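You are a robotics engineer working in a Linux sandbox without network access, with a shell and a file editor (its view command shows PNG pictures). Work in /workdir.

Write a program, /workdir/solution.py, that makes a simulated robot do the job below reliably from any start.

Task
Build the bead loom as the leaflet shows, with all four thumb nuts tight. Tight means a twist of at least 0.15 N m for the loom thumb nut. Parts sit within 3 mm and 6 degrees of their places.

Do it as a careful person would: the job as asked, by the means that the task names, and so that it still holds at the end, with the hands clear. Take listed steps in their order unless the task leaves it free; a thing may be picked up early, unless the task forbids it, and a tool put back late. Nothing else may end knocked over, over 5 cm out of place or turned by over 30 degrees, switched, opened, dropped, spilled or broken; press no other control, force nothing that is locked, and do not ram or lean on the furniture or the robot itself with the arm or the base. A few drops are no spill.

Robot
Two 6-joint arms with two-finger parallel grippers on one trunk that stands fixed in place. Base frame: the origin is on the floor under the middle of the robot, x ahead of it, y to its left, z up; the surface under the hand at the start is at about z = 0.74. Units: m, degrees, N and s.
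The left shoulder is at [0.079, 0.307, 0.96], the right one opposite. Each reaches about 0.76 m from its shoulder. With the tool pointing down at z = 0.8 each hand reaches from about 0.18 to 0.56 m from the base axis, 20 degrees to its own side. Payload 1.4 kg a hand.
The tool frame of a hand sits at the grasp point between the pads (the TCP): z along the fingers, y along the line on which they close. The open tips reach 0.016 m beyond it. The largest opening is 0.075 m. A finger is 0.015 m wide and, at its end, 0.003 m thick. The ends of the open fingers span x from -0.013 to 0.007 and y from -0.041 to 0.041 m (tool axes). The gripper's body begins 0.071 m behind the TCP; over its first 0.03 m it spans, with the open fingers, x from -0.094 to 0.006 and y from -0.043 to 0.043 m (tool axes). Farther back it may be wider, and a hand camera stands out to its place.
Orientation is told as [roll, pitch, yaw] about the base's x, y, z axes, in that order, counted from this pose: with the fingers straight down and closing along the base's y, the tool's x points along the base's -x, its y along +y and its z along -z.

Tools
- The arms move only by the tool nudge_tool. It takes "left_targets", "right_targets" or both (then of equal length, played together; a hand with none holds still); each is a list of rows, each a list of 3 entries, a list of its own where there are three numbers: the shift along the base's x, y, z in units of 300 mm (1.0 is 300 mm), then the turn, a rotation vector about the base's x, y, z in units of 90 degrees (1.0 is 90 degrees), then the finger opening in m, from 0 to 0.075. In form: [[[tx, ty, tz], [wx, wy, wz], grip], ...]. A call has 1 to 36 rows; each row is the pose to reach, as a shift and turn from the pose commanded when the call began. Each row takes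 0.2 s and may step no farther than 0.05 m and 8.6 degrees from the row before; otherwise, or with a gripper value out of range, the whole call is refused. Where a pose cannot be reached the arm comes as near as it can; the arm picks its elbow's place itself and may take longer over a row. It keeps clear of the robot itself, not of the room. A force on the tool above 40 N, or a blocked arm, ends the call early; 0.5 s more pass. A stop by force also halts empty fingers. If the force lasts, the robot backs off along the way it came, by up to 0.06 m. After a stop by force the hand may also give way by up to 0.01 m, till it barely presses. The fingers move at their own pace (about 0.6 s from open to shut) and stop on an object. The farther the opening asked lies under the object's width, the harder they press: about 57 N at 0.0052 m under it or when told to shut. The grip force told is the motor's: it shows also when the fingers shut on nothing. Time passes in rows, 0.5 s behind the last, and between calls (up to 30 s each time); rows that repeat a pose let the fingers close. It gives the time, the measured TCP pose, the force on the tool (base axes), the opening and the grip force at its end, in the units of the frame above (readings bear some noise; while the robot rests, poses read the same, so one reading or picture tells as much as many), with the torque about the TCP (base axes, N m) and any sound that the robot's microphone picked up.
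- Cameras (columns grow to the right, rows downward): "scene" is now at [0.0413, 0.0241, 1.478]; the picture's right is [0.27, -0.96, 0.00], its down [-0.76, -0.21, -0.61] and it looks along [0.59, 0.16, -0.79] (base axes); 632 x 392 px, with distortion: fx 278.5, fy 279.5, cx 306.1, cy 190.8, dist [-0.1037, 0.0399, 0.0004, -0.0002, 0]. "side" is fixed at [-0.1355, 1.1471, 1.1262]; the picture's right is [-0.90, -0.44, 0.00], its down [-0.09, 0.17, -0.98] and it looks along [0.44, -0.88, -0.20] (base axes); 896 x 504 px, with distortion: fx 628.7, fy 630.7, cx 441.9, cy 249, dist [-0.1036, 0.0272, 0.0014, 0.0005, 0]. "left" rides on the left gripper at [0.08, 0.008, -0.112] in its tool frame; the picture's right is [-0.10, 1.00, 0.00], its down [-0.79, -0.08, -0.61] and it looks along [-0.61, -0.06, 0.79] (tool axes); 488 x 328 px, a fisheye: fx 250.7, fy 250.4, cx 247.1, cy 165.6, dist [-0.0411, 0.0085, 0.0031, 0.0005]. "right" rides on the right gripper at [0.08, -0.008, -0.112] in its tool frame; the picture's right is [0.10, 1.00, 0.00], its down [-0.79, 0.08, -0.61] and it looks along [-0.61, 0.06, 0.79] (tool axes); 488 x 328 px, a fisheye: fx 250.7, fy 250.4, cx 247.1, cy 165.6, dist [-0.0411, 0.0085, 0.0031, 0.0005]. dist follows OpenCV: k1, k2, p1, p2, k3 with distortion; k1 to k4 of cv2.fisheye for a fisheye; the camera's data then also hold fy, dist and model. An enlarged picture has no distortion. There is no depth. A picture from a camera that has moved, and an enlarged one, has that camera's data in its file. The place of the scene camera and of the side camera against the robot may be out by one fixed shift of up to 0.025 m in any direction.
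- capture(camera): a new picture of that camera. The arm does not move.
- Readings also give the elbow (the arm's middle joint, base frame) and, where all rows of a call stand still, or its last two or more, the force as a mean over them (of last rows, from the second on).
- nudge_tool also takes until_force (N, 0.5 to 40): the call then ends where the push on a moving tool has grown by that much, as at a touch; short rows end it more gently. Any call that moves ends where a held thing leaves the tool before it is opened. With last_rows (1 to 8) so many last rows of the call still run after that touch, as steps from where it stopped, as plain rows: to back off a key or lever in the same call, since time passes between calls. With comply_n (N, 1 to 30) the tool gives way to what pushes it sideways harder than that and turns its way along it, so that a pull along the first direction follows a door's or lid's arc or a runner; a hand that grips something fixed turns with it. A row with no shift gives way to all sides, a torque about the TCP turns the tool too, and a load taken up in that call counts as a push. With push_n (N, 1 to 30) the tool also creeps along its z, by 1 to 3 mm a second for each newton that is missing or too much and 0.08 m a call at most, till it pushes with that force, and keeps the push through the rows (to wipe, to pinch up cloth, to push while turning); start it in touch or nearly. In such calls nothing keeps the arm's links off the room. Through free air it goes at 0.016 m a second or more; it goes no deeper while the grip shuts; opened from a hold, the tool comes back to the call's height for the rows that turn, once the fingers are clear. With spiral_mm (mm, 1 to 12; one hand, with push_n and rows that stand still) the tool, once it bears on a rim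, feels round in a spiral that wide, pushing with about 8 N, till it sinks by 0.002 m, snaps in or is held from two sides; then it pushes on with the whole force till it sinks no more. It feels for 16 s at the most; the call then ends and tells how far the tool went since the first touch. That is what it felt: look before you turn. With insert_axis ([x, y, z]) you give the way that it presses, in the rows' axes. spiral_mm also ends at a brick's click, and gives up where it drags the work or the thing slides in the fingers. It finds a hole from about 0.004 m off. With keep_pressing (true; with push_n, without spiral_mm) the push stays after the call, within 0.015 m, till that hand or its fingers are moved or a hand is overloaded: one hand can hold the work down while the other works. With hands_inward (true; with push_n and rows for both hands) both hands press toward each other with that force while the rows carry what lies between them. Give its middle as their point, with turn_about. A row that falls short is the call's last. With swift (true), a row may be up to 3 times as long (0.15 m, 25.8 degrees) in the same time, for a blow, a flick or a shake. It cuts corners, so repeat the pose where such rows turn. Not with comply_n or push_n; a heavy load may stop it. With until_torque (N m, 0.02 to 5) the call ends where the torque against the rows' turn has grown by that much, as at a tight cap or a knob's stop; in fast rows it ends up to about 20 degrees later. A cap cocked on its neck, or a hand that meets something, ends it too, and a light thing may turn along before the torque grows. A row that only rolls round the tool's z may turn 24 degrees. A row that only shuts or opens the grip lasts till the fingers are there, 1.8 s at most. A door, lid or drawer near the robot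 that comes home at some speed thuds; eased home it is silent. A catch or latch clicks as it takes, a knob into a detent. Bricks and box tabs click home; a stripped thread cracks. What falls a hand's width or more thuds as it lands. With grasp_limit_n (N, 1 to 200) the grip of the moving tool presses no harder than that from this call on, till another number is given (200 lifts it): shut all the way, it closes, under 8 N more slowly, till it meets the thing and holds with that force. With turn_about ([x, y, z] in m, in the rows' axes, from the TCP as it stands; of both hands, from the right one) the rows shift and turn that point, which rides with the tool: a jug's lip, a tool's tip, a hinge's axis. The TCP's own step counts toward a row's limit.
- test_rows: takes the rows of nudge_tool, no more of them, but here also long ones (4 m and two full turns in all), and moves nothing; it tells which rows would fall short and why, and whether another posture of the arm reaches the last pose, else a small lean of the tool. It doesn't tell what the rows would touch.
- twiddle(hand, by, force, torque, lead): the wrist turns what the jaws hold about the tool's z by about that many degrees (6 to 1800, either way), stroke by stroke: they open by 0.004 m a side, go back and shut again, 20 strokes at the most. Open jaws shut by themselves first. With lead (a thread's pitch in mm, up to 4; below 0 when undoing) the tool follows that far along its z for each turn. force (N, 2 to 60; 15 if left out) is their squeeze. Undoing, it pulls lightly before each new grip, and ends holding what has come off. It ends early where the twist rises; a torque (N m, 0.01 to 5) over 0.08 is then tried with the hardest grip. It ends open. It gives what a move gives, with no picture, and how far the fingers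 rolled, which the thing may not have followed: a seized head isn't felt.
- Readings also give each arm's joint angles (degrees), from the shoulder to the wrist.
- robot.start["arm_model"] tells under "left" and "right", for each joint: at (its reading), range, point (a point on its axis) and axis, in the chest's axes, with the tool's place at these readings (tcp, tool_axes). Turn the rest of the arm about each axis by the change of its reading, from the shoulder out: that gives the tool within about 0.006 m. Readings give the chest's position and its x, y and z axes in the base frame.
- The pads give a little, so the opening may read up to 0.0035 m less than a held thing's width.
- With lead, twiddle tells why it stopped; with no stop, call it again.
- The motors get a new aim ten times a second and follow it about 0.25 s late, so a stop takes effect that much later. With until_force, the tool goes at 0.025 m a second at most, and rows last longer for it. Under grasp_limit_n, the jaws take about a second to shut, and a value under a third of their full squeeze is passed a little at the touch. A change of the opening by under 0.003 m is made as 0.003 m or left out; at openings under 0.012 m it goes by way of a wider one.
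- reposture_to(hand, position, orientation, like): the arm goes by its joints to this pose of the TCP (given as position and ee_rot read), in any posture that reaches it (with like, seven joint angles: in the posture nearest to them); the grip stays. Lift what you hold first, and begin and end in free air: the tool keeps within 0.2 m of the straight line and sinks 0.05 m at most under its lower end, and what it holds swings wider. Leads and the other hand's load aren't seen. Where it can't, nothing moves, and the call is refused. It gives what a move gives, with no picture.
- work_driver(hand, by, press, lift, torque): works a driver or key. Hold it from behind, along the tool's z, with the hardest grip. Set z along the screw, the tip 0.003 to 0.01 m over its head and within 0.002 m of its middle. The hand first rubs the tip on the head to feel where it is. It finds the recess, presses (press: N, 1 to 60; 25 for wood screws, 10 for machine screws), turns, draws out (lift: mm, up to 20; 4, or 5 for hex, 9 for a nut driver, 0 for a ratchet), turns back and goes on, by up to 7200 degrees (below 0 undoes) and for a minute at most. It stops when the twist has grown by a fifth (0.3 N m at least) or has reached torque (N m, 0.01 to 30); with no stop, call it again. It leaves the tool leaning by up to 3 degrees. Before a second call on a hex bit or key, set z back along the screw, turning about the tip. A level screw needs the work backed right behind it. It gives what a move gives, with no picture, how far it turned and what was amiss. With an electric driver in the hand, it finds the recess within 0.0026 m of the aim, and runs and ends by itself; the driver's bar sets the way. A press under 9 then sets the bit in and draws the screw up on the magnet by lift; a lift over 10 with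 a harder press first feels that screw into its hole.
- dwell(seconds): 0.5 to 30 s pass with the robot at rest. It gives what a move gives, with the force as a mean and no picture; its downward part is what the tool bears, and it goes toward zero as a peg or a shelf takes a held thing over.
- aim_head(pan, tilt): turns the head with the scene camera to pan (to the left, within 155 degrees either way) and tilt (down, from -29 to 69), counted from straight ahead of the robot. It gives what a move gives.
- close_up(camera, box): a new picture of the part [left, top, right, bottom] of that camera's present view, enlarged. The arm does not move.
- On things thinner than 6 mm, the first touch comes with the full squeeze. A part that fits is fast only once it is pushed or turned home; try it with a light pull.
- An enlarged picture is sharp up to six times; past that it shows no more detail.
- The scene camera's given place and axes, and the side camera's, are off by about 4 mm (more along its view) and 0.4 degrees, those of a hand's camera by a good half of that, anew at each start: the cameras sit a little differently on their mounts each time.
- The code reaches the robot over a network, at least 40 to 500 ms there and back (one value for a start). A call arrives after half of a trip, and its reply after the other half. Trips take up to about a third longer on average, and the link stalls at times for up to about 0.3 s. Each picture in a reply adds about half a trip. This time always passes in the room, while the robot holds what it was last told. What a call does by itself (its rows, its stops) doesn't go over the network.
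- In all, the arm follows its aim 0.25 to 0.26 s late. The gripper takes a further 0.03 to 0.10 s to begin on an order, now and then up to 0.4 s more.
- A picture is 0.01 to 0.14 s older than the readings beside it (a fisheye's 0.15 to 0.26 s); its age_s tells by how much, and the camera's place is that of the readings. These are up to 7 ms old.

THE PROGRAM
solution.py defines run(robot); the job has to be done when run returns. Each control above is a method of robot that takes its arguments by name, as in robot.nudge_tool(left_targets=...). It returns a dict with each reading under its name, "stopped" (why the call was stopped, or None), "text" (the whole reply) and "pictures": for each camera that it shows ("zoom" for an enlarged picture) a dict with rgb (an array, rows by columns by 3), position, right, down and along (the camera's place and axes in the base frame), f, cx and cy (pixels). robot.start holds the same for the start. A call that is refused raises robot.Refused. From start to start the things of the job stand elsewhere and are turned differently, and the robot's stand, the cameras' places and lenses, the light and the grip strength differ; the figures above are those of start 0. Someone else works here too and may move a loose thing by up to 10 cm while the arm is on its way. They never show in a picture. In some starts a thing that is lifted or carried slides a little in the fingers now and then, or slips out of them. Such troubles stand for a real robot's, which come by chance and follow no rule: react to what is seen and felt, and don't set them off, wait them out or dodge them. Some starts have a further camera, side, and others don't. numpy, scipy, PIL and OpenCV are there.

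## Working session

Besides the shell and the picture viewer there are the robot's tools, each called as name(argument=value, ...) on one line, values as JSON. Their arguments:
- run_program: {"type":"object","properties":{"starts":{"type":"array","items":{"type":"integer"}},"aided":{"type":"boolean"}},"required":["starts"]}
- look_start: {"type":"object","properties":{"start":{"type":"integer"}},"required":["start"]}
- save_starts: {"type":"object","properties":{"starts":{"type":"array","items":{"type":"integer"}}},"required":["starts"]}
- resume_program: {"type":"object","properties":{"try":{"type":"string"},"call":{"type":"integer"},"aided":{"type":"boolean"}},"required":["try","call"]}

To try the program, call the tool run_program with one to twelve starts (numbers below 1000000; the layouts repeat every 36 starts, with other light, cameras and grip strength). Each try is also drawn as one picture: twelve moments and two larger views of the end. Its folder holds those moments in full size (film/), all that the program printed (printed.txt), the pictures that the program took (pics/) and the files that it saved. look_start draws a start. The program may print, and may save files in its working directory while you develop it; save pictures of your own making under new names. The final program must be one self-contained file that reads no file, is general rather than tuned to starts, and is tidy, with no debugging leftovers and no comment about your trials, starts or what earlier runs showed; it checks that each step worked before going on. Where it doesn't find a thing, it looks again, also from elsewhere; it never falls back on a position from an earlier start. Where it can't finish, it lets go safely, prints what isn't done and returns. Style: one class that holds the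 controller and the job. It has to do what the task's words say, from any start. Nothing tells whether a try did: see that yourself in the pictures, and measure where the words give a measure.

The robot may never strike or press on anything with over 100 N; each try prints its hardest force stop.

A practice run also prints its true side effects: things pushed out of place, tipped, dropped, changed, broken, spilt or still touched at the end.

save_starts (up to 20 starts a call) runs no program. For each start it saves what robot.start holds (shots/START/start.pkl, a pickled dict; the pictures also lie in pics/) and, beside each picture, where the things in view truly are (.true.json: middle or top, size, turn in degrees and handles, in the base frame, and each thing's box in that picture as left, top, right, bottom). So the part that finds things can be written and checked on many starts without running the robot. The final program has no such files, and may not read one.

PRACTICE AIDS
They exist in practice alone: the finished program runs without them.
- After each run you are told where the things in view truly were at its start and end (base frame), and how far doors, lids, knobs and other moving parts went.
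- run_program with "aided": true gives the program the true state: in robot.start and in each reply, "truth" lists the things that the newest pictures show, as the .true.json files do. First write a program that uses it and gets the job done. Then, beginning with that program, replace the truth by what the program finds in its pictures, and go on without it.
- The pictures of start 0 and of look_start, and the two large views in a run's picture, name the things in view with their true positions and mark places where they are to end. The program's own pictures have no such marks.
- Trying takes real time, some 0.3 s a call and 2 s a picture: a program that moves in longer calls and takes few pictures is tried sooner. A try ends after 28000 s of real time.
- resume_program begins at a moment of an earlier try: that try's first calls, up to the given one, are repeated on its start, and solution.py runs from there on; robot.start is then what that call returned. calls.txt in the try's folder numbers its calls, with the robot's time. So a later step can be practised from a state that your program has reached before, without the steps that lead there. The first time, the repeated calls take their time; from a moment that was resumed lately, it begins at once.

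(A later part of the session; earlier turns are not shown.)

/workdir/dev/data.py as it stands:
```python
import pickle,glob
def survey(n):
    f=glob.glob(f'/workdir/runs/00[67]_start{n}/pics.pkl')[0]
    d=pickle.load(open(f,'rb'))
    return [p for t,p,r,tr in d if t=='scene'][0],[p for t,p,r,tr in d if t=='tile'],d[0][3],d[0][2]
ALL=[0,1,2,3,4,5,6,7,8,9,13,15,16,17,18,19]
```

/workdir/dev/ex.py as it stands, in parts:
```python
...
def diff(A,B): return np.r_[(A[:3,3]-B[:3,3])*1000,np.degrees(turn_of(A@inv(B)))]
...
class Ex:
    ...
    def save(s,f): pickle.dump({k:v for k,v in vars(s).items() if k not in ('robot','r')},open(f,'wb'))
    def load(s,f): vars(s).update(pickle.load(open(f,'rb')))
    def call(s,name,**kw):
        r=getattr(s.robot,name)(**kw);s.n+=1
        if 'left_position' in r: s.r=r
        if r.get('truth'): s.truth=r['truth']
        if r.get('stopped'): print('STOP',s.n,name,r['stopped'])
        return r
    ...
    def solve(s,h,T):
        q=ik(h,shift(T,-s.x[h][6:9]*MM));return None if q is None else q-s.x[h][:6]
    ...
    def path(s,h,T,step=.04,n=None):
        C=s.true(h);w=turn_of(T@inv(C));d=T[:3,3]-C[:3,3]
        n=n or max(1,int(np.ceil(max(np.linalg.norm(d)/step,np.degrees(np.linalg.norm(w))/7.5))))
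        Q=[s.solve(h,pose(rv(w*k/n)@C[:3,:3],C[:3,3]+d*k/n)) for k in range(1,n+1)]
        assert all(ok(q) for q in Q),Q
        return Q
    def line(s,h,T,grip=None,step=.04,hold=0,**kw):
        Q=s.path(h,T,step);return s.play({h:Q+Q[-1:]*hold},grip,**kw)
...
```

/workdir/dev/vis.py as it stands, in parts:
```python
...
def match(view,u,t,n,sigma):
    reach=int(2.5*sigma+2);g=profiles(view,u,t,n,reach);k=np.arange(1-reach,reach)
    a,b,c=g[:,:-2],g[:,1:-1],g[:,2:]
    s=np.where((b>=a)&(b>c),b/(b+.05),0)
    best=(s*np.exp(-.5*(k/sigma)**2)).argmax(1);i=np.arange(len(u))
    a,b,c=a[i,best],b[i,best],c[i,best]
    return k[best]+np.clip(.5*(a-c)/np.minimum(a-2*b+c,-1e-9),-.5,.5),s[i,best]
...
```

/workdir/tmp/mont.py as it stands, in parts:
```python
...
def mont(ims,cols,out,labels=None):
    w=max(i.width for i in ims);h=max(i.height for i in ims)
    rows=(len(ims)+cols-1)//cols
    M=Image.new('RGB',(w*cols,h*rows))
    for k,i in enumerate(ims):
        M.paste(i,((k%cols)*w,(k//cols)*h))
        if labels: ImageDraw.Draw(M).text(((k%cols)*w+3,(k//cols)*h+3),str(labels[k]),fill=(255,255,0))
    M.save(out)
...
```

```bash
cd /workdir
cat > tmp/o2.py <<'E'
import sys;sys.path.insert(0,'dev')
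from data import *
from vis import *
from PIL import Image
sys.path.insert(0,'tmp');from mont import mont
ims=[]
for n,k,b in [(0,2,None),(9,0,None),(6,2,None),(3,2,None)]:
    sc,tiles,tr,r=survey(n);ims.append(Image.fromarray(tiles[k]['rgb']))
mont(ims,2,'tmp/a.png')
E
python3 tmp/o2.py; grep -l "bead board" -r shots/*/pics/*.true.json | head -3; grep -h -A12 "bead board" shots/0/pics/*.true.json | tr -d ' \n' | cut -c1-300; python3 -c "
import pickle,glob
for f in glob.glob('runs/006_start*/pics.pkl'):
    for t,p,r,tr in pickle.load(open(f,'rb')):
        for x in tr or []:
            if x['name'] not in ('loom base','side rail','warp roller','spring comb','bearing block','thread spool','seed bead dish','loom thumb nut'): print(f,x)
" | sort | uniq | head
```

```text
(no output)
```

View /workdir/tmp/a.png

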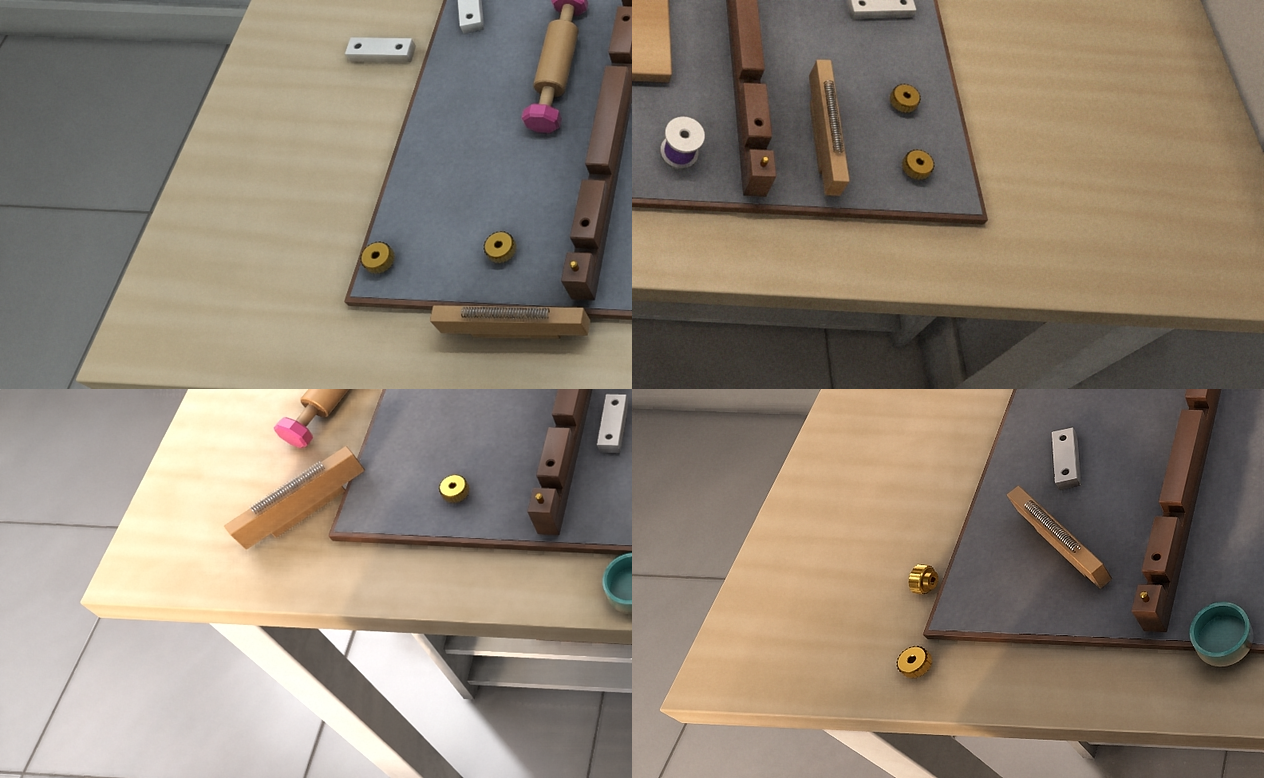

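```bash
cd /workdir; mkdir -p src; cat > src/a_geom.py <<'E'
"""Builds the bead loom in the leaflet's order.

The head camera finds the board, the base and the loose parts by fitting their outlines. The hand
cameras refine each grasp and each placing, and their sightings calibrate the arms. A part that lies
too far out or the wrong way up is first set down somewhere better.

Lengths are in metres, except in the outlines of parts and fingers (millimetres). Angles are degrees.
"""
from types import SimpleNamespace as Record

import cv2
import numpy as np
from numpy.linalg import inv, norm
from scipy.ndimage import gaussian_filter1d
from scipy.optimize import least_squares
from scipy.spatial import ConvexHull
from scipy.spatial.transform import Rotation

MM = 1e-3
DEG = np.pi / 180
X, Y, Z = np.eye(3)


# ---------------------------------------------------------------------------------------- poses

def unit(v):
    return v / (norm(v, axis=-1, keepdims=True) + 1e-12)


def pose(rotation=np.eye(3), position=(0, 0, 0)):
    """One 4x4 pose, or a stack of them."""
    rotation, position = np.asarray(rotation), np.asarray(position)
    T = np.zeros(np.broadcast_shapes(rotation.shape[:-2], position.shape[:-1]) + (4, 4))
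    T[..., :3, :3], T[..., :3, 3], T[..., 3, 3] = rotation, position, 1
    return T


def turn(axis, degrees):
    """The pose (or stack of poses) of a turn about an axis through the origin."""
    K = np.cross(np.eye(3), axis)
    a = np.asarray(degrees)[..., None, None] * DEG
    return pose(np.eye(3) + np.sin(a) * K + (1 - np.cos(a)) * K @ K)


def at_mm(x, y, z):
    return pose(position=np.array([x, y, z]) * MM)


def shifted(T, shift):
    return pose(T[..., :3, :3], T[..., :3, 3] + shift)


def moved(T, step):
    """T shifted by step[:3] and turned on the spot by the rotation vector step[3:]."""
    return pose(Rotation.from_rotvec(step[3:]).as_matrix() @ T[:3, :3], T[:3, 3] + step[:3])


def step_to(T, goal):
    """The step that moves T to goal."""
    return np.r_[goal[:3, 3] - T[:3, 3], Rotation.from_matrix(goal[:3, :3] @ T[:3, :3].T).as_rotvec()]


def apply(T, points):
    return np.asarray(points) @ np.swapaxes(T[..., :3, :3], -1, -2) + T[..., None, :3, 3]


def point(T, p):
    return T[..., :3, :3] @ p + T[..., :3, 3]


def angle(a, b):
    return np.arccos(np.clip((a * b).sum(-1), -1, 1)) / DEG


def aligning(a, b):
    """The least rotation that takes the direction a to b."""
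    axis = np.cross(a, b)
    if norm(axis) < 1e-6:
        axis = np.cross(a, Y if abs(a[1]) < .9 else X)
    return turn(unit(axis), angle(a, b))


def spread(shift_mm, turn_degrees):
    """Standard deviations of a pose along and about the world's axes."""
    return np.r_[np.ones(3) * shift_mm * MM, np.ones(3) * turn_degrees * DEG]


# --------------------------------------------------------------------------------------- shapes
# A shape has edge samples and convex solids. A sample is a row: point, step along the edge, the
# normals of the two faces that meet there, and whether it only shows as an outline (a round wall).

def shape(edges=(), solids=()):
    return Record(edges=np.vstack([np.zeros((0, 13)), *edges]), solids=list(solids))


def join(*shapes):
    return shape([s.edges for s in shapes], [body for s in shapes for body in s.solids])


def placed(s, T):
    e, back = s.edges, inv(T)
    turned = (e[:, 3:12].reshape(-1, 3, 3) @ T[:3, :3].T).reshape(-1, 9)
    return shape([np.c_[apply(T, e[:, :3]), turned, e[:, 12]]],
                 [Record(points=apply(T, b.points), planes=b.planes @ back) for b in s.solids])


def solid(points):
    points = np.array(points, float) * MM
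    return Record(points=points, planes=np.unique(ConvexHull(points).equations.round(7), axis=0))


def box(xs, ys, zs):
    return solid([(x, y, z) for x in xs for y in ys for z in zs])


def edge(a, b, normal1, normal2, step, outline_only=False):
    a, b = np.array(a, float), np.array(b, float)
    n = max(1, int(norm(b - a) / step + .37))
    points = a + np.outer((np.arange(n) + .5) / n, b - a)
    return np.c_[points * MM, np.tile(np.r_[(b - a) / n * MM, normal1, normal2, outline_only], (n, 1))]


def prism(outline, half_width, step):
    """The edges of an outline in x and z (anticlockwise), drawn out along y."""
    corners = np.array(outline, float)
    ahead = np.roll(corners, -1, 0)
    way = unit(ahead - corners)
    normals = np.c_[way[:, 1], np.zeros(len(way)), -way[:, 0]]
    edges = []
    for i, ((x, z), (x2, z2)) in enumerate(zip(corners, ahead)):
        edges.append(edge((x, -half_width, z), (x, half_width, z), normals[i], normals[i - 1], step))
        for side in (-1, 1):
            y = side * half_width
            edges.append(edge((x, y, z), (x2, y, z2), normals[i], side * Y, step))
    return shape(edges)


def brick(half_length, half_width, bottom, top, step):
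    outline = [(-half_length, bottom), (half_length, bottom), (half_length, top), (-half_length, top)]
    body = box((-half_length, half_length), (-half_width, half_width), (bottom, top))
    return join(prism(outline, half_width, step), shape(solids=[body]))


def lathe(profile, step, at=(0, 0, 0), rims=None, walls=True):
    """A profile of (radius, z) turned about z; rims picks the corners that show as circles."""
    profile = np.array(profile, float)
    way = unit(np.diff(profile, axis=0))
    normals = np.c_[way[:, 1], -way[:, 0]]
    edges, solids = [], []

    def around(a, rz):
        return np.stack([rz[0] * np.cos(a), rz[0] * np.sin(a), rz[1] + 0 * a], -1)

    for i in range(1, len(profile) - 1) if rims is None else rims:
        length = 2 * np.pi * profile[i, 0]
        n = max(12, int(length / step + .37))
        a = np.arange(n) * 2 * np.pi / n
        edges.append(np.c_[(around(a, profile[i]) + at) * MM, around(a + np.pi / 2, (length / n * MM, 0)),
                           around(a, normals[i - 1]), around(a, normals[i]), np.zeros(n)])
    for low, high, normal in zip(profile, profile[1:], normals):
        if walls and normal[0] > .5 and high[1] - low[1] > 2:
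            edges += [edge(around(a, low) + at, around(a, high) + at, around(a - 5 * DEG, normal),
                           around(a + 5 * DEG, normal), step, True) for a in np.arange(0, 360, 10) * DEG]
            a = np.arange(0, 360, 22.5) * DEG
            solids.append(solid(np.vstack([around(a, low), around(a, high)]) + at))
    return shape(edges, solids)


def pin(x, y, foot, top, radius):
    return lathe([(0, foot), (radius, foot), (radius, top - 1), (radius - 1, top), (0, top)], 1.5, (x, y, 0), (3,))


def hole(x, z, radius, facing=1):
    """The mouth of a hole along z, in a face that looks up (1) or down (-1)."""
    mouth = lathe([(radius + 9, 0), (radius + .6, 0), (radius, -.6), (radius, -9)], 1, walls=False)
    return placed(mouth, at_mm(x, 0, z) @ turn(X, 90 - 90 * facing))


E
cat > src/c_match.py <<'E'
# ----------------------------------------------------------------------------- fitting outlines
# A view is a picture without distortion: rgb, tone (log brightness and colour), f, centre, pose T.

def camera_pose(picture):
    u, _, vt = np.linalg.svd(np.array([picture["right"], picture["down"], picture["along"]]).T)
    return pose(u @ vt, picture["position"])


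def make_view(rgb, f, centre, T):
    mix = np.array([[.3, .5, .2], [1.2, -1.2, 0], [.5, .5, -1]], np.float32)
    tone = cv2.GaussianBlur(np.log(rgb.astype(np.float32) + 20) @ mix.T, (0, 0), .8)
    return Record(rgb=rgb, tone=tone, f=f, centre=np.array(centre, float), T=T)


def project(view, points):
    c = (points - view.T[:3, 3]) @ view.T[:3, :3]
    return c[..., :2] / np.maximum(c[..., 2:], 1e-3) * view.f + view.centre


def unproject(view, pixels, z):
    """Where the rays through these pixels reach the height z."""
    flat = (np.asarray(pixels, float) - view.centre) / view.f
    rays = np.concatenate([flat, np.ones_like(flat[..., :1])], -1) @ view.T[:3, :3].T
    return view.T[:3, 3] + rays * (z - view.T[2, 3]) / rays[..., 2:]


def hidden(points, eye, solids, margin):
    """Which points lie behind one of the solids, grown by margin, as seen from eye."""
    result = np.zeros(len(points), bool)
    for body in solids:
        gap = points @ body.planes[:, :3].T + body.planes[:, 3] - margin
        rate = (eye - points) @ body.planes[:, :3].T
        t = -gap / np.where(np.abs(rate) < 1e-12, 1e-12, rate)
        enters, leaves = np.where(rate < 0, t, 0).max(1), np.where(rate >= 0, t, 1).min(1)
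        result |= np.maximum(enters, 0) < np.minimum(leaves, 1)
    return result


def in_line_of_sight(view, s, T, solids):
    """Those of the solids that could hide some of the shape."""
    pixels = project(view, apply(T, s.edges[::7, :3]))
    low, high = pixels.min(0) - 40, pixels.max(0) + 40
    spans = [project(view, body.points) for body in solids]
    return [body for body, u in zip(solids, spans) if (u.min(0) < high).all() and (u.max(0) > low).all()]


def visible_edges(view, s, T, others=(), most=400):
    """Evenly spaced edge samples that show: their points, pixels, and directions along and across."""
    e, eye = s.edges, point(inv(T), view.T[:3, 3])
    rays = unit(eye - e[:, :3])
    faces1, faces2 = (rays * e[:, 6:9]).sum(1), (rays * e[:, 9:12]).sum(1)
    e = e[np.where(e[:, 12] > 0, faces1 * faces2 < 0, np.maximum(faces1, faces2) > .05)]
    points = apply(T, e[:, :3])
    pixels = project(view, points)
    steps = project(view, points + e[:, 3:6] @ T[:3, :3].T) - pixels
    inside = (pixels > 3).all(1) & (pixels < np.array(view.tone.shape[1::-1]) - 4).all(1)
    run = np.cumsum(norm(steps, axis=1) * inside)
    i = np.flatnonzero(np.diff(np.floor(run / max(3, run.max(initial=0) / most)), prepend=0))
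    i = i[~hidden(e[i, :3], eye, s.solids, -.9 * MM)]
    i = i[~hidden(points[i], view.T[:3, 3], others, .5 * MM)]
    along = unit(steps[i])
    return Record(points=points[i], pixels=pixels[i], along=along, across=along[:, ::-1] * [-1, 1], count=len(i))


def edge_strength(view, edges, reach):
    """How clearly (0 to 1) the picture has a matching edge at each offset across each sample."""
    offsets = np.arange(-reach - 1, reach + 2)[:, None, None] * edges.across[:, None, None]
    grid = edges.pixels[:, None, None] + offsets + np.array([[-2], [0], [2]]) * edges.along[:, None, None]
    tone = cv2.remap(view.tone, grid.astype(np.float32).reshape(edges.count, -1, 2), None, cv2.INTER_LINEAR,
                     borderMode=cv2.BORDER_REPLICATE).reshape(edges.count, -1, 3, 3)
    across = norm((tone[:, 2:] - tone[:, :-2]).mean(2), axis=-1) / 2
    along = norm(tone[:, 1:-1, 2] - tone[:, 1:-1, 0], axis=-1) / 4
    strength = np.maximum(across - along, 0)
    return strength / (strength + .07)


def pixel_rates(view, edges, pivot):
    """How far each sample moves across its edge for a step of the shape's pose."""
    c = (edges.points - view.T[:3, 3]) @ view.T[:3, :3]
    depth = -(edges.across * c[:, :2]).sum(1) / c[:, 2]
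    rates = np.c_[edges.across, depth] * view.f / c[:, 2:] @ view.T[:3, :3].T
    return np.c_[rates, np.cross(edges.points - pivot, rates)]


def fit(views, s, expected, deviation, others=(), start=None, scatter=4.):
    """The pose of a shape whose edges lie best on those of the views, near the expected pose.

    Many trial poses, scattered by some pixels about start, climb the edge strength together.
    deviation is a spread or an information matrix. The score is the mean strength of the edges,
    and gain how much more strength they gather than chance would give.
    """
    T = expected if start is None else start
    prior = np.diag(deviation ** -2.) if deviation.ndim == 1 else deviation
    random = np.random.default_rng(0)
    screens = [in_line_of_sight(view, s, T, others) for view in views]
    for wide in [scatter] * (scatter > 2) + [min(scatter, 2), 0]:
        reach = int(3 * wide + 5)
        shown = [(view, visible_edges(view, s, T, screen)) for view, screen in zip(views, screens)]
        shown = [(view, edges) for view, edges in shown if edges.count]
        n = sum(edges.count for _, edges in shown)
        if n < 8:
            return Record(T=T, score=0., gain=0., count=n, information=prior)
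        J = np.vstack([pixel_rates(view, edges, T[:3, 3]) for view, edges in shown])
        strength = np.vstack([edge_strength(view, edges, reach) for view, edges in shown])
        JJ, home = (J[:, :, None] * J[:, None]).reshape(n, 36), step_to(T, expected)
        cloud = np.linalg.cholesky(inv(J.T @ J / n / (wide ** 2 / 3 + 1e-6) + prior))
        steps = random.standard_normal((40 if wide else 1, 6)) @ cloud.T
        steps[0] = 0
        rows = np.arange(n) * (2 * reach + 1)
        for blur in (2, 1.3, .8) if wide > 2 else (1.2, .7) if wide else (.6,):
            smooth = gaussian_filter1d(strength, blur, axis=1, mode="nearest")
            smooth, slope = smooth.ravel(), np.gradient(smooth, axis=1).ravel()
            for _ in range(6):
                offset = np.clip(steps @ J.T + reach, 0, 2 * reach - 1e-6)
                i, part = offset.astype(int) + rows, offset % 1
                value = smooth[i] + (smooth[i + 1] - smooth[i]) * part
                pull = (slope[i] + (slope[i + 1] - slope[i]) * part) @ J / 2 + (home - steps) @ prior
                information = (value @ JJ).reshape(-1, 6, 6) / (2 * blur ** 2 + 3) + prior
                steps = steps + 1.5 * np.linalg.solve(information, pull[..., None])[..., 0]
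        gains = value.sum(1) - (((steps - home) @ prior) * (steps - home)).sum(1)
        best = gains.argmax()
        T = moved(T, steps[best])
    return Record(T=T, score=value[best].sum() / (n + 5), gain=gains[best] - strength.mean() * n, count=n,
                  information=information[best])


def edge_maps(view, scale):
    """Edge strength in twelve directions, in a picture that is smaller by scale."""
    kept = vars(view).setdefault("maps", {})
    if scale not in kept:
        small = cv2.resize(view.tone, None, fx=1 / scale, fy=1 / scale, interpolation=cv2.INTER_AREA)
        small = cv2.GaussianBlur(small, (0, 0), .5)
        gx, gy = cv2.Sobel(small, -1, 1, 0) / 8, cv2.Sobel(small, -1, 0, 1) / 8
        xx, xy, yy = (gx * gx).sum(-1), (gx * gy).sum(-1), (gy * gy).sum(-1)
        maps = []
        for a in np.arange(0, 180, 15) * DEG:
            c, s = np.float32(np.cos(a)), np.float32(np.sin(a))
            across = np.abs(c * c * xx + 2 * c * s * xy + s * s * yy)
            g = np.maximum(np.sqrt(across) - 2 * np.sqrt(np.abs(xx + yy - across)), 0) ** 2
            g = g / (g + .03 ** 2)
            maps.append(g - .7 * cv2.blur(g, (9, 9)))
        kept[scale] = np.array(maps)
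    return kept[scale]


def slide(view, s, poses, reach, others=(), scale=2):
    """Each pose shifted across the view, by reach pixels at most, to where it matches best; best first."""
    maps, r = edge_maps(view, scale), int(reach / scale) + 1
    others = in_line_of_sight(view, s, poses[0], others)
    shown = [(T, visible_edges(view, s, T, others, 150)) for T in poses]
    shown = [(T, edges, np.rint((edges.pixels + .5) / scale - .5).astype(int)) for T, edges in shown if edges.count]
    if not shown:
        return [(0., poses[0])]
    every = np.vstack([cells for _, _, cells in shown])
    low, high = np.maximum(every.min(0) - r, 0), every.max(0) + r + 1
    patch = np.pad(maps[:, low[1]:high[1], low[0]:high[0]], ((0, 0), (r, r + 1), (r, r + 1)))
    windows = np.lib.stride_tricks.sliding_window_view(patch, (2 * r + 1, 2 * r + 1), (1, 2))
    found = []
    for T, edges, cells in shown:
        ways = np.rint(np.arctan2(edges.across[:, 1], edges.across[:, 0]) / DEG / 15).astype(int) % 12
        total = windows[ways, cells[:, 1] - low[1], cells[:, 0] - low[0]].sum(0)
        total = cv2.GaussianBlur(total, (0, 0), .7) / (edges.count + 10)
        row, column = np.unravel_index(total.argmax(), total.shape)
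        depth = (edges.points.mean(0) - view.T[:3, 3]) @ view.T[:3, 2]
        shift = view.T[:3, :2] @ [column - r, row - r] * scale * depth / view.f
        found.append((total.max(), shifted(T, shift)))
    return sorted(found, key=lambda match: -match[0])


E
cat > src/b_parts.py <<'E'
# ---------------------------------------------------------------------------------------- parts
# Each part's x runs along its length and its z points up as it sits in the loom.

STUDS = [(x, y) for y in (72, -12) for x in (-94, 94)]
PEG, RING = (-40, -60), (36, -60)
BOARD_LENGTH, BOARD_WIDTH, BOARD_TOP, TABLE_TOP = .76, .30, .75, .74


def base_shape():
    ring = lathe([(31, 16), (26.4, 16), (26.4, 22.6), (23.4, 22.6), (23.4, 16), (0, 16)], 2, (*RING, 0), (2, 3), False)
    return join(brick(150, 92, 4.3, 16, 3), ring, pin(*PEG, 16, 53, 3), *[pin(x, y, 16, 77.5, 2.4) for x, y in STUDS])


def rail_shape():
    half = [(140, 0), (140, 36), (117.6, 36), (117.6, 18), (106.4, 18), (106.4, 36),
            (58.6, 36), (58.6, 20), (45.4, 20), (45.4, 36)]
    spans = [(-140, 140, 18), (-106.4, 106.4, 20), (-45.4, 45.4, 36)]
    spans += [(side * a, side * b, 36) for side in (-1, 1) for a, b in ((117.6, 140), (58.6, 106.4))]
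    return join(prism(half + [(-x, z) for x, z in half[::-1]], 9, 3),
                shape(solids=[box((a, b), (-9, 9), (0, top)) for a, b, top in spans]),
                *[join(hole(side * 94, 36, 2.9), pin(side * 130, 0, 36, 45, 2.4)) for side in (-1, 1)])


def roller_shape():
    half = [(13, 30.5), (12, 31.5), (5, 31.5), (5, 53.5), (12.6, 53.5), (14.6, 55.5), (14.6, 63.5),
            (12.6, 65.5), (0, 65.5)]
    return placed(lathe([(r, -z) for r, z in half[::-1]] + half, 2), turn(Y, 90))


def comb_shape():
    outline = [(-32, 0), (32, 0), (32, 8), (54, 8), (54, 34), (-54, 34), (-54, 8), (-32, 8)]
    spring = lathe([(0, -30), (3.7, -30), (3.7, 30), (0, 30)], 3)
    return join(prism(outline, 6, 2), placed(spring, at_mm(0, 0, 37.4) @ turn(Y, 90)),
                shape(solids=[box((-54, 54), (-6, 6), (8, 34)), box((-32, 32), (-6, 6), (0, 34))]))


def block_shape():
    return join(brick(27, 9, 0, 12, 1.5), *[hole(x, z, 2.9, up) for x in (-18, 18) for z, up in ((12, 1), (0, -1))])


def nut_shape():
    body = lathe([(0, 0), (6.3, 0), (6.3, 5), (10.3, 5), (10.3, 13.2), (9.3, 14), (0, 14)], 1)
    return join(body, hole(0, 14, 2.5), hole(0, 0, 2.5, -1))


def dish_shape():
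    return lathe([(0, 0), (22, 0), (22, 20), (19, 20), (19, 3), (0, 3)], 2)


def spool_shape():
    body = lathe([(0, 0), (15, 0), (15, 2.5), (11.5, 2.5), (11.5, 29.5), (15, 29.5), (15, 32), (0, 32)], 1.5)
    return join(body, hole(0, 32, 3.7), hole(0, 0, 3.7, -1))


SHAPES = dict(base=base_shape(), rail=rail_shape(), roller=roller_shape(), comb=comb_shape(), block=block_shape(),
              nut=nut_shape(), dish=dish_shape(), spool=spool_shape(),
              board=brick(BOARD_LENGTH / 2 / MM, BOARD_WIDTH / 2 / MM, -10, 0, 6))


E
cat > build.py <<'E'
import glob,sys
s=''.join(open(f).read() for f in sorted(glob.glob('/workdir/src/*.py')))
open('/workdir/dev/loom.py','w').write(s.rstrip()+'\n')
E
cat > dev/dbg.py <<'E'
import sys;sys.path.insert(0,'/workdir/dev');sys.path.insert(0,'/workdir/tmp')
from loom import *
from PIL import Image
np.set_printoptions(precision=2,suppress=True,linewidth=200)
NAMES={'loom base':'base','side rail':'rail','bearing block':'block','loom thumb nut':'nut','warp roller':'roller','spring comb':'comb','seed bead dish':'dish','thread spool':'spool'}
def d6(A,B): return step_to(B,A)/spread(1,1)
def true_pose(t):
    k=NAMES[t['name']]
    return shifted(turn(Z,t['yaw']+90*(k in('roller','comb'))),t['centre'][:2]+[t['centre'][2] if k=='roller' else t['foot_top_z'][0]])
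def draw(view,items,others=(),k=1,col=(0,255,0)):
    im=cv2.resize(view.rgb,None,fx=k,fy=k,interpolation=cv2.INTER_CUBIC)
    for s,T in items:
        for u in visible_edges(view,s,T,others).pixels: cv2.circle(im,tuple(np.rint(((u+.5)*k-.5)*8).astype(int)),5,col,-1,cv2.LINE_AA,3)
    return im
def pview(p): return make_view(p['rgb'],p['f'],(p['cx'],p['cy']),camera_pose(p))
E
cat > src/d_scene.py <<'E'
# ------------------------------------------------------------------------------ reading the table

PIXEL = .0008


def overhead_view(pictures, camera):
    """Joins the head camera's enlarged pictures into one that looks straight down from the same place."""
    f = (camera[2, 3] - BOARD_TOP) / PIXEL
    T = pose(np.array([-Y, -X, -Z]).T, camera[:3, 3])
    centre = (np.array([.62, .84]) - camera[1::-1, 3]) / PIXEL
    size = (int(1.16 / PIXEL), int(.62 / PIXEL))
    total, weight = np.zeros(size[::-1] + (3,), np.float32), np.full(size[::-1], 1e-6, np.float32)
    to_rays = inv([[f, 0, centre[0]], [0, f, centre[1]], [0, 0, 1]])
    for picture in pictures:
        K = np.array([[picture["f"], 0, picture["cx"]], [0, picture["f"], picture["cy"]], [0, 0, 1]])
        rows, columns = (np.minimum(np.arange(n), np.arange(n)[::-1]) for n in picture["rgb"].shape[:2])
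        fade = np.minimum(rows[:, None], columns).astype(np.float32) ** 2
        fade *= picture["rgb"].any(-1)
        warp = K @ camera[:3, :3].T @ T[:3, :3] @ to_rays
        fade = cv2.warpPerspective(fade, warp, size, flags=cv2.INTER_LINEAR | cv2.WARP_INVERSE_MAP)
        rgb = cv2.warpPerspective(picture["rgb"], warp, size, flags=cv2.INTER_CUBIC | cv2.WARP_INVERSE_MAP)
        total += rgb * fade[..., None]
        weight += fade
    return make_view((total / weight[..., None]).astype(np.uint8), f, centre, T)


def find_board(view):
    """The grey board on the wooden table."""
    cell = 4
    warmth = cv2.resize(view.tone[..., 2] + view.tone[..., 1] / 2, None, fx=1 / cell, fy=1 / cell,
                        interpolation=cv2.INTER_AREA)
    warmth = np.clip(warmth, *np.percentile(warmth, [15, 70]))
    size = (np.array([BOARD_LENGTH, BOARD_WIDTH]) / PIXEL / cell).astype(int)
    outer, middle, inner = (cv2.boxFilter(warmth, -1, tuple(size + grow), normalize=False) for grow in (24, 0, -24))
    contrast = (outer - middle) / (np.prod(size + 24) - np.prod(size))
    contrast -= (middle - inner) / (np.prod(size) - np.prod(size - 24))
    row, column = np.unravel_index(contrast.argmax(), contrast.shape)
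    guess = shifted(turn(Z, -90), unproject(view, [column * cell, row * cell], BOARD_TOP))
    trials = [shifted(guess, Z * dz) @ turn(Z, yaw) for dz in np.arange(-30, 31, 6) * MM for yaw in np.arange(-6, 6.1, .5)]
    starts = [T for _, T in slide(view, SHAPES["board"], trials, 40, scale=3)[:3]]
    fits = [fit([view], SHAPES["board"], guess, spread(30, (.5, .5, 5)), start=T) for T in starts]
    return max(fits, key=lambda found: found.gain)


E
python3 build.py; cat > tmp/s1.py <<'E'
import sys;sys.path.insert(0,'dev')
from dbg import *;from data import *
import time
for n in ALL:
    sc,tiles,tr,r=survey(n);t0=time.time()
    v=overhead_view(tiles,camera_pose(tiles[0]));t1=time.time()
    b=find_board(v);t2=time.time()
    T=true_pose([t for t in tr if t['name']=='loom base'][0])
    f=fit([v],SHAPES['base'],T,spread(20,(1,1,2)),start=slide(v,SHAPES['base'],[shifted(T,Z*dz) for dz in np.arange(-30,31,6)*MM],50)[0][1])
    print(n,round(b.score,2),b.T[:3,3]*1000,d6(b.T,turn(Z,-90))[3:],'base',round(f.score,2),d6(f.T,T),round(t1-t0,1),round(t2-t1,1))
E
export OMP_NUM_THREADS=1 OPENBLAS_NUM_THREADS=1; python3 tmp/s1.py
```

```text
0 0.48 [452.8  -30.16 734.39] [-0.2   0.17 -0.01] base 0.6 [-18.1    3.81  -4.64  -0.2    0.24  -0.  ] 0.5 0.3
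1 0.51 [446.94 -22.89 765.17] [0.16 0.82 0.43] base 0.6 [-7.8  -4.71  2.87  0.14  0.    0.37] 0.3 0.3
2 0.55 [458.73  -1.88 755.59] [-0.1   1.06 -0.04] base 0.62 [ 4.29 15.68 -7.63 -0.09  0.1   0.01] 0.3 0.3
3 0.49 [481.12  39.06 765.03] [-0.07  0.08  0.34] base 0.58 [-24.81   8.66  -3.76  -0.01   0.49  -0.09] 0.2 0.3
4 0.49 [479.59 -24.96 757.7 ] [-0.07  0.09  0.06] base 0.59 [23.17 -8.87 -7.65 -0.14 -0.22 -0.  ] 0.2 0.3
5 0.51 [575.9   92.02 743.1 ] [ 0.07 -0.23 -0.35] base 0.59 [ 9.67 -2.79 -1.34  0.13  0.99 -0.32] 0.2 0.3
6 0.5 [563.02  34.37 763.68] [0.29 0.15 0.06] base 0.56 [ 7.93  4.59 -1.96  0.3   0.33  0.05] 0.2 0.3
7 0.52 [496.1  -18.01 760.38] [0.24 0.74 0.3 ] base 0.59 [-7.78 -0.6  -1.72  0.43 -0.12  0.41] 0.3 0.3
8 0.53 [568.48 -25.91 759.71] [-0.2  -0.01 -0.26] base 0.61 [15.24 -8.7  -8.35 -0.26 -0.04 -0.3 ] 0.2 0.3
9 0.49 [520.32  24.81 742.19] [-0.13  0.09 -0.17] base 0.59 [ 5.64  3.86 -4.74 -0.12  0.2  -0.18] 0.3 0.3
13 0.49 [467.64  47.82 756.93] [-0.03  0.62  0.53] base 0.58 [13.31 17.   -5.5  -0.07 -0.14  0.5 ] 0.2 0.3
15 0.51 [576.96 -34.57 738.84] [ 0.07  0.12 -0.45] base 0.59 [12.49 -5.79 -8.49  0.11  0.23 -0.46] 0.3 0.3
16 0.52 [460.59  -0.3  762.55] [ 0.15  1.05 -0.13] base 0.61 [ 6.21 17.48 -0.34  0.16  0.02 -0.13] 0.3 0.3
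17 0.54 [456.81 -10.94 755.86] [-0.05  0.76 -0.66] base 0.6 [-4.8   9.5  -6.46 -0.06 -0.11  0.34] 0.2 0.3
18 0.49 [570.94  38.11 743.02] [0.1  0.17 0.22] base 0.58 [ 6.93 16.71 -5.21  0.22  0.23 -0.04] 0.2 0.3
19 0.51 [460.92  18.93 765.4 ] [0.29 0.65 0.07] base 0.6 [  6.44 -12.82   3.13   0.23  -0.15   0.02] 0.2 0.3
```

```bash
cd /workdir; cat > tmp/s2.py <<'E'
import sys;sys.path.insert(0,'dev')
from dbg import *;from data import *
ims=[]
for n in [0,1,2,4,8,9,13,16]:
    sc,tiles,tr,r=survey(n)
    C=camera_pose(tiles[0]);v=overhead_view(tiles,C)
    T=true_pose([t for t in tr if t['name']=='loom base'][0])
    f=fit([v],SHAPES['base'],T,spread(20,(1,1,2)),start=slide(v,SHAPES['base'],[shifted(T,Z*dz) for dz in np.arange(-30,31,6)*MM],50)[0][1])
    C=T@inv(f.T)@C
    B=shifted(T,[-.05,0,0]);row=[]
    for (cx,cy) in [(-.15,.38),(-.15,-.38),(.15,.38),(.15,-.38)]:
        gx,gy=np.meshgrid(np.arange(.02,-.02,-.0002),np.arange(.02,-.02,-.0002),indexing='ij')
        P=np.dstack([gx+cx+B[0,3],gy+cy+B[1,3],0*gx+.75]);best=None
        for t in tiles:
            w=make_view(t['rgb'],t['f'],(t['cx'],t['cy']),C);u=project(w,P).astype(np.float32)
            m=min(u[...,0].min(),u[...,1].min(),632-u[...,0].max(),389-u[...,1].max())
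            if best is None or m>best[0]: best=m,cv2.remap(w.rgb,u,None,cv2.INTER_CUBIC)
        im=best[1];im[100,::3]=im[::3,100]=(0,255,0);row.append(im)
    ims.append(np.vstack(row))
Image.fromarray(np.hstack(ims)).save('tmp/a.png')
E
python3 tmp/s2.py
```

```text
(no output)
```

View /workdir/tmp/a.png

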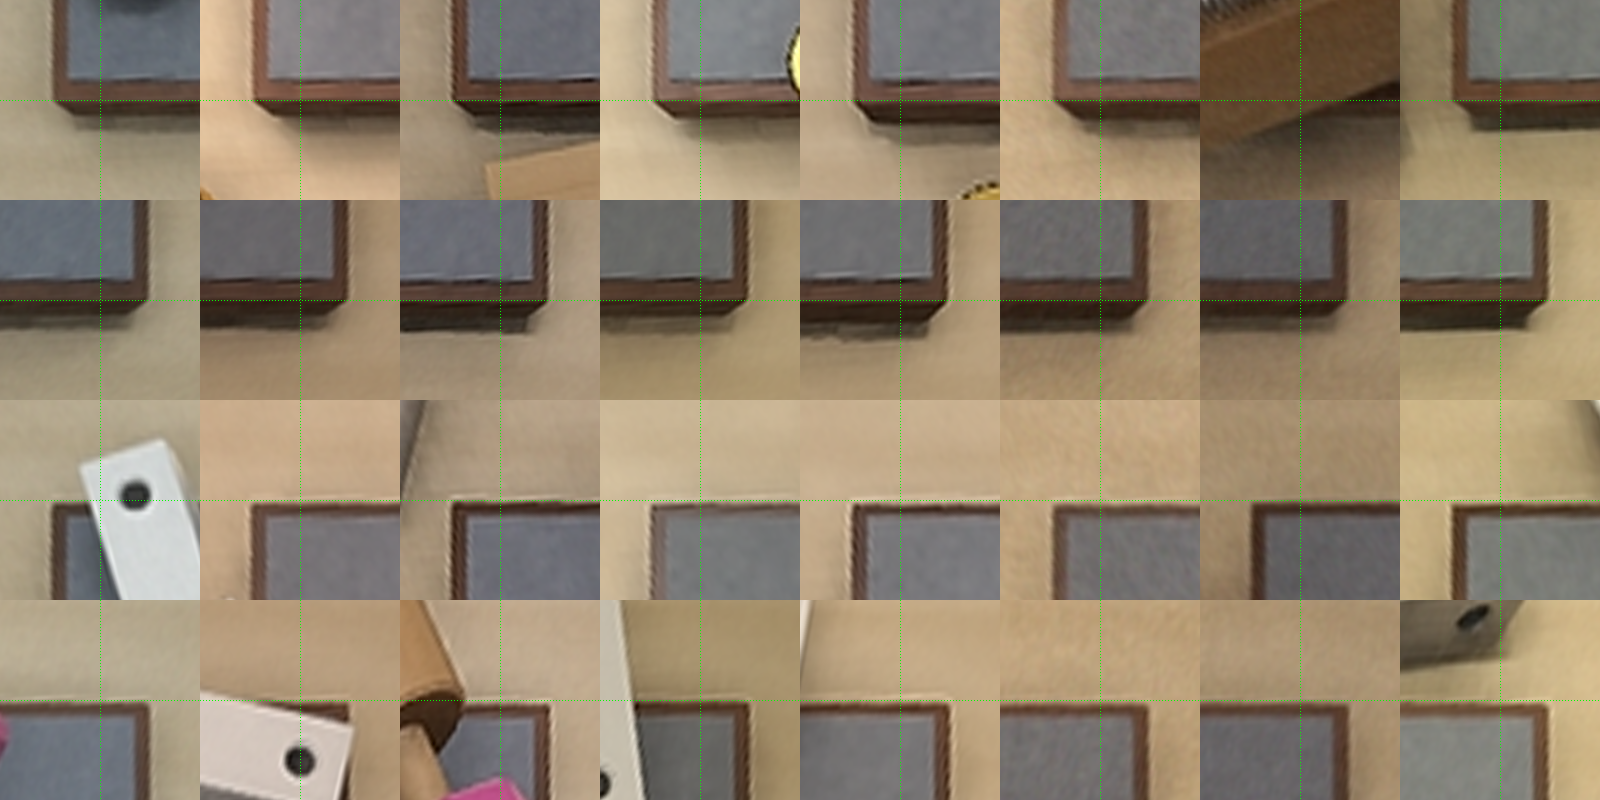

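```bash
cd /workdir; python3 - <<'E'
import re
s=open('src/b_parts.py').read()
s=s.replace("BOARD_LENGTH, BOARD_WIDTH, BOARD_TOP, TABLE_TOP = .76,","BOARD_LENGTH, BOARD_WIDTH, BOARD_TOP, TABLE_TOP = .78,")
s=s.replace("board=brick(BOARD_LENGTH / 2 / MM, BOARD_WIDTH / 2 / MM, -10, 0, 6))","board=join(brick(390, 150, -10, -2, 6), brick(387, 147, -2, 0, 6)))")
open('src/b_parts.py','w').write(s)
E
python3 build.py;export OMP_NUM_THREADS=1 OPENBLAS_NUM_THREADS=1; python3 tmp/s1.py | cut -c1-100 | head -8
cat > tmp/s3.py <<'E'
import sys;sys.path.insert(0,'dev')
from dbg import *;from data import *
import pickle,collections
import matplotlib;matplotlib.use('Agg');import matplotlib.pyplot as plt
S=collections.defaultdict(list)
for n in ALL:
    sc,tiles,tr,r=survey(n)
    C=camera_pose(tiles[0]);v=overhead_view(tiles,C)
    T=true_pose([t for t in tr if t['name']=='loom base'][0])
    f=fit([v],SHAPES['base'],T,spread(20,(1,1,2)),start=slide(v,SHAPES['base'],[shifted(T,Z*dz) for dz in np.arange(-30,31,6)*MM],50)[0][1])
    C=T@inv(f.T)@C;v=overhead_view(tiles,C);B=find_board(v).T
    L=np.log(cv2.GaussianBlur(v.rgb,(0,0),1).astype(np.float32)+8)
    def at(P): u=np.rint(project(v,P)).astype(int);return L[np.clip(u[:,1],0,L.shape[0]-1),np.clip(u[:,0],0,L.shape[1]-1)]
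    rng=np.random.default_rng(0)
    m=at(apply(B,rng.uniform(-1,1,(2000,3))*[.38,.14,0]));w=m[:,0]-m[:,2];m=m[w<np.percentile(w,50)];ref=np.median(m,0)
    S['mat']+=list(m[:30]-ref)
    S['table']+=list(at(apply(B,np.r_[rng.uniform(-1,1,(30,3))*[.5,.01,0]+[0,-.18,0],rng.uniform(-1,1,(30,3))*[.03,.2,0]+[-.45,0,0]]))-ref)
    for t in tr:
        k=NAMES[t['name']];T=true_pose(t)
        if t['tilt']>3: continue
        P=dict(base=[[x,y,16] for x in (-120,0,120) for y in (-70,30)],rail=[[x,0,z] for x in (-80,-30,0,30,80) for z in (10,30)],block=[[x,0,z] for x in (-8,0,8) for z in (3,12)],nut=[[6*np.cos(a),6*np.sin(a),z] for a in range(6) for z in (8,14)],roller=[[x,y,0] for x in (-60,60) for y in (-8,0,8)],comb=[[x,0,z] for x in (-45,-38,38,45) for z in (15,25,34)],dish=[[15*np.cos(a),15*np.sin(a),12] for a in range(6)],spool=[[10*np.cos(a),10*np.sin(a),32] for a in range(6)])[k]
        S[k]+=list(at(apply(T,np.array(P)*MM))-ref)
        if k=='spool': S['thread']+=list(at(apply(T,np.array([[0,0,0.]])*MM))-ref)
fig,ax=plt.subplots(1,2,figsize=(16,8))
for k,a in S.items():
    a=np.array(a);w=a[:,0]-a[:,2];g=(a[:,0]+a[:,2])/2-a[:,1];b=a.mean(1)
    ax[0].plot(w,g,'.',ms=4,label=k);ax[1].plot(w,b,'.',ms=4)
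ax[0].legend();ax[0].grid();ax[1].grid();plt.tight_layout();plt.savefig('tmp/a.png',dpi=90)
E
python3 tmp/s3.py
```

```text
0 0.52 [445.57 -14.57 746.2 ] [-0.1   0.32  0.03] base 0.6 [-18.1    3.81  -4.64  -0.2    0.24  -0. 
1 0.53 [452.62 -22.67 754.31] [ 0.1  -0.58  0.38] base 0.6 [-7.8  -4.71  2.87  0.14  0.    0.37] 0.3
2 0.58 [464.75  -2.63 743.81] [ 0.01 -0.54  0.03] base 0.62 [ 4.29 15.68 -7.63 -0.09  0.1   0.01] 0.
3 0.5 [488.74  39.53 747.58] [0.07 0.42 0.39] base 0.58 [-24.81   8.66  -3.76  -0.01   0.49  -0.09] 
4 0.48 [486.72 -27.27 743.14] [ 0.   -0.2   0.09] base 0.59 [23.17 -8.87 -7.65 -0.14 -0.22 -0.  ] 0.
5 0.55 [573.97  79.75 747.82] [ 0.12 -0.01 -0.32] base 0.59 [ 9.67 -2.79 -1.34  0.13  0.99 -0.32] 0.
6 0.51 [571.76  36.68 748.85] [0.23 0.19 0.05] base 0.56 [ 7.93  4.59 -1.96  0.3   0.33  0.05] 0.2 0
7 0.55 [502.94 -18.57 749.22] [ 0.3  -0.84  0.36] base 0.59 [-7.78 -0.6  -1.72  0.43 -0.12  0.41] 0.Traceback (most recent call last):
  File "/workdir/tmp/s3.py", line 4, in <module>
    import matplotlib;matplotlib.use('Agg');import matplotlib.pyplot as plt
    ^^^^^^^^^^^^^^^^^
ModuleNotFoundError: No module named 'matplotlib'
```

View /workdir/tmp/a.png

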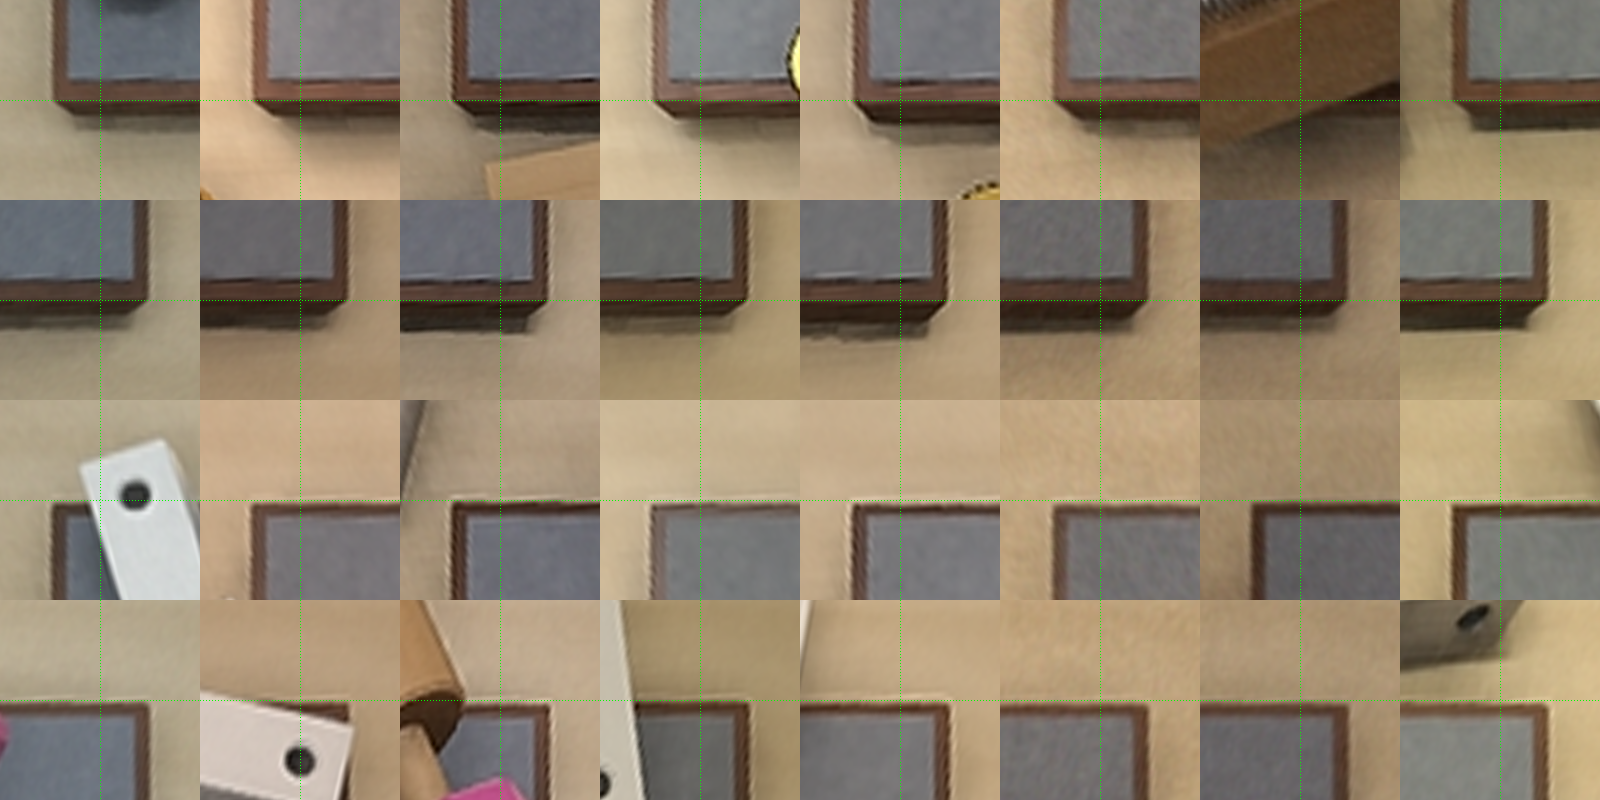

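```bash
cd /workdir; python3 - <<'E'
s=open('tmp/s3.py').read()
s=s.replace("import matplotlib;matplotlib.use('Agg');import matplotlib.pyplot as plt\n","")
s=s[:s.index("fig,ax")]+'''
im=np.full((700,1600,3),255,np.uint8)
cols=dict(mat=(120,120,120),table=(0,0,0),base=(255,140,0),rail=(150,0,0),roller=(255,0,255),comb=(255,0,0),block=(0,0,255),spool=(0,200,255),thread=(120,0,200),dish=(0,160,130),nut=(170,170,0))
for x in np.arange(-1.5,2.1,.5):
    for o in (0,800): cv2.line(im,(int(o+350+x*200),0),(int(o+350+x*200),700),(200,200,200));cv2.putText(im,str(x),(int(o+350+x*200),690),0,.4,(0,0,0))
    cv2.line(im,(0,int(400-x*400)),(800,int(400-x*400)),(200,200,200));cv2.line(im,(800,int(350-x*240)),(1600,int(350-x*240)),(200,200,200))
    cv2.putText(im,str(x),(0,int(400-x*400)),0,.4,(0,0,0));cv2.putText(im,str(x),(800,int(350-x*240)),0,.4,(0,0,0))
for i,(k,a) in enumerate(S.items()):
    a=np.array(a);w=a[:,0]-a[:,2];g=(a[:,0]+a[:,2])/2-a[:,1];b=a.mean(1)
    cv2.putText(im,k,(40,20+i*16),0,.5,cols[k]);print(k,*[np.percentile(q,[5,50,95]) for q in (w,g,b)])
    for W,G,B in zip(w,g,b): cv2.circle(im,(int(350+W*200),int(400-G*400)),1,cols[k],-1);cv2.circle(im,(int(1150+W*200),int(350-B*240)),1,cols[k],-1)
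Image.fromarray(im).save('tmp/a.png')
'''
open('tmp/s3.py','w').write(s)
E
export OMP_NUM_THREADS=1 OPENBLAS_NUM_THREADS=1;python3 tmp/s3.py
```

```text
mat [-0.02  0.    0.02] [-0.01  0.    0.01] [-0.3  -0.    0.09]
table [0.27 0.35 0.45] [-0.07 -0.05 -0.04] [0.07 0.36 0.64]
base [0.45 0.52 0.6 ] [-0.07 -0.06 -0.05] [0.28 0.34 0.48]
rail [0.35 0.53 0.68] [0.03 0.04 0.05] [-0.8  -0.2  -0.02]
roller [0.35 0.43 0.6 ] [0.42 0.56 0.61] [-0.8  -0.54 -0.01]
comb [0.5  0.58 0.78] [-0.08 -0.06 -0.04] [-0.5   0.14  0.34]
block [0.06 0.11 0.15] [-0.02 -0.02 -0.01] [0.29 0.59 0.72]
spool [0.06 0.1  0.18] [-0.02 -0.02 -0.01] [0.55 0.65 0.84]
thread [-0.27 -0.05  0.11] [0.01 0.23 0.52] [-0.69 -0.33  0.3 ]
dish [-0.78 -0.42 -0.06] [-0.46 -0.27 -0.07] [-1.1  -0.42  0.39]
nut [0.43 1.05 1.22] [-0.32 -0.28 -0.2 ] [-0.74 -0.05  0.64]
```

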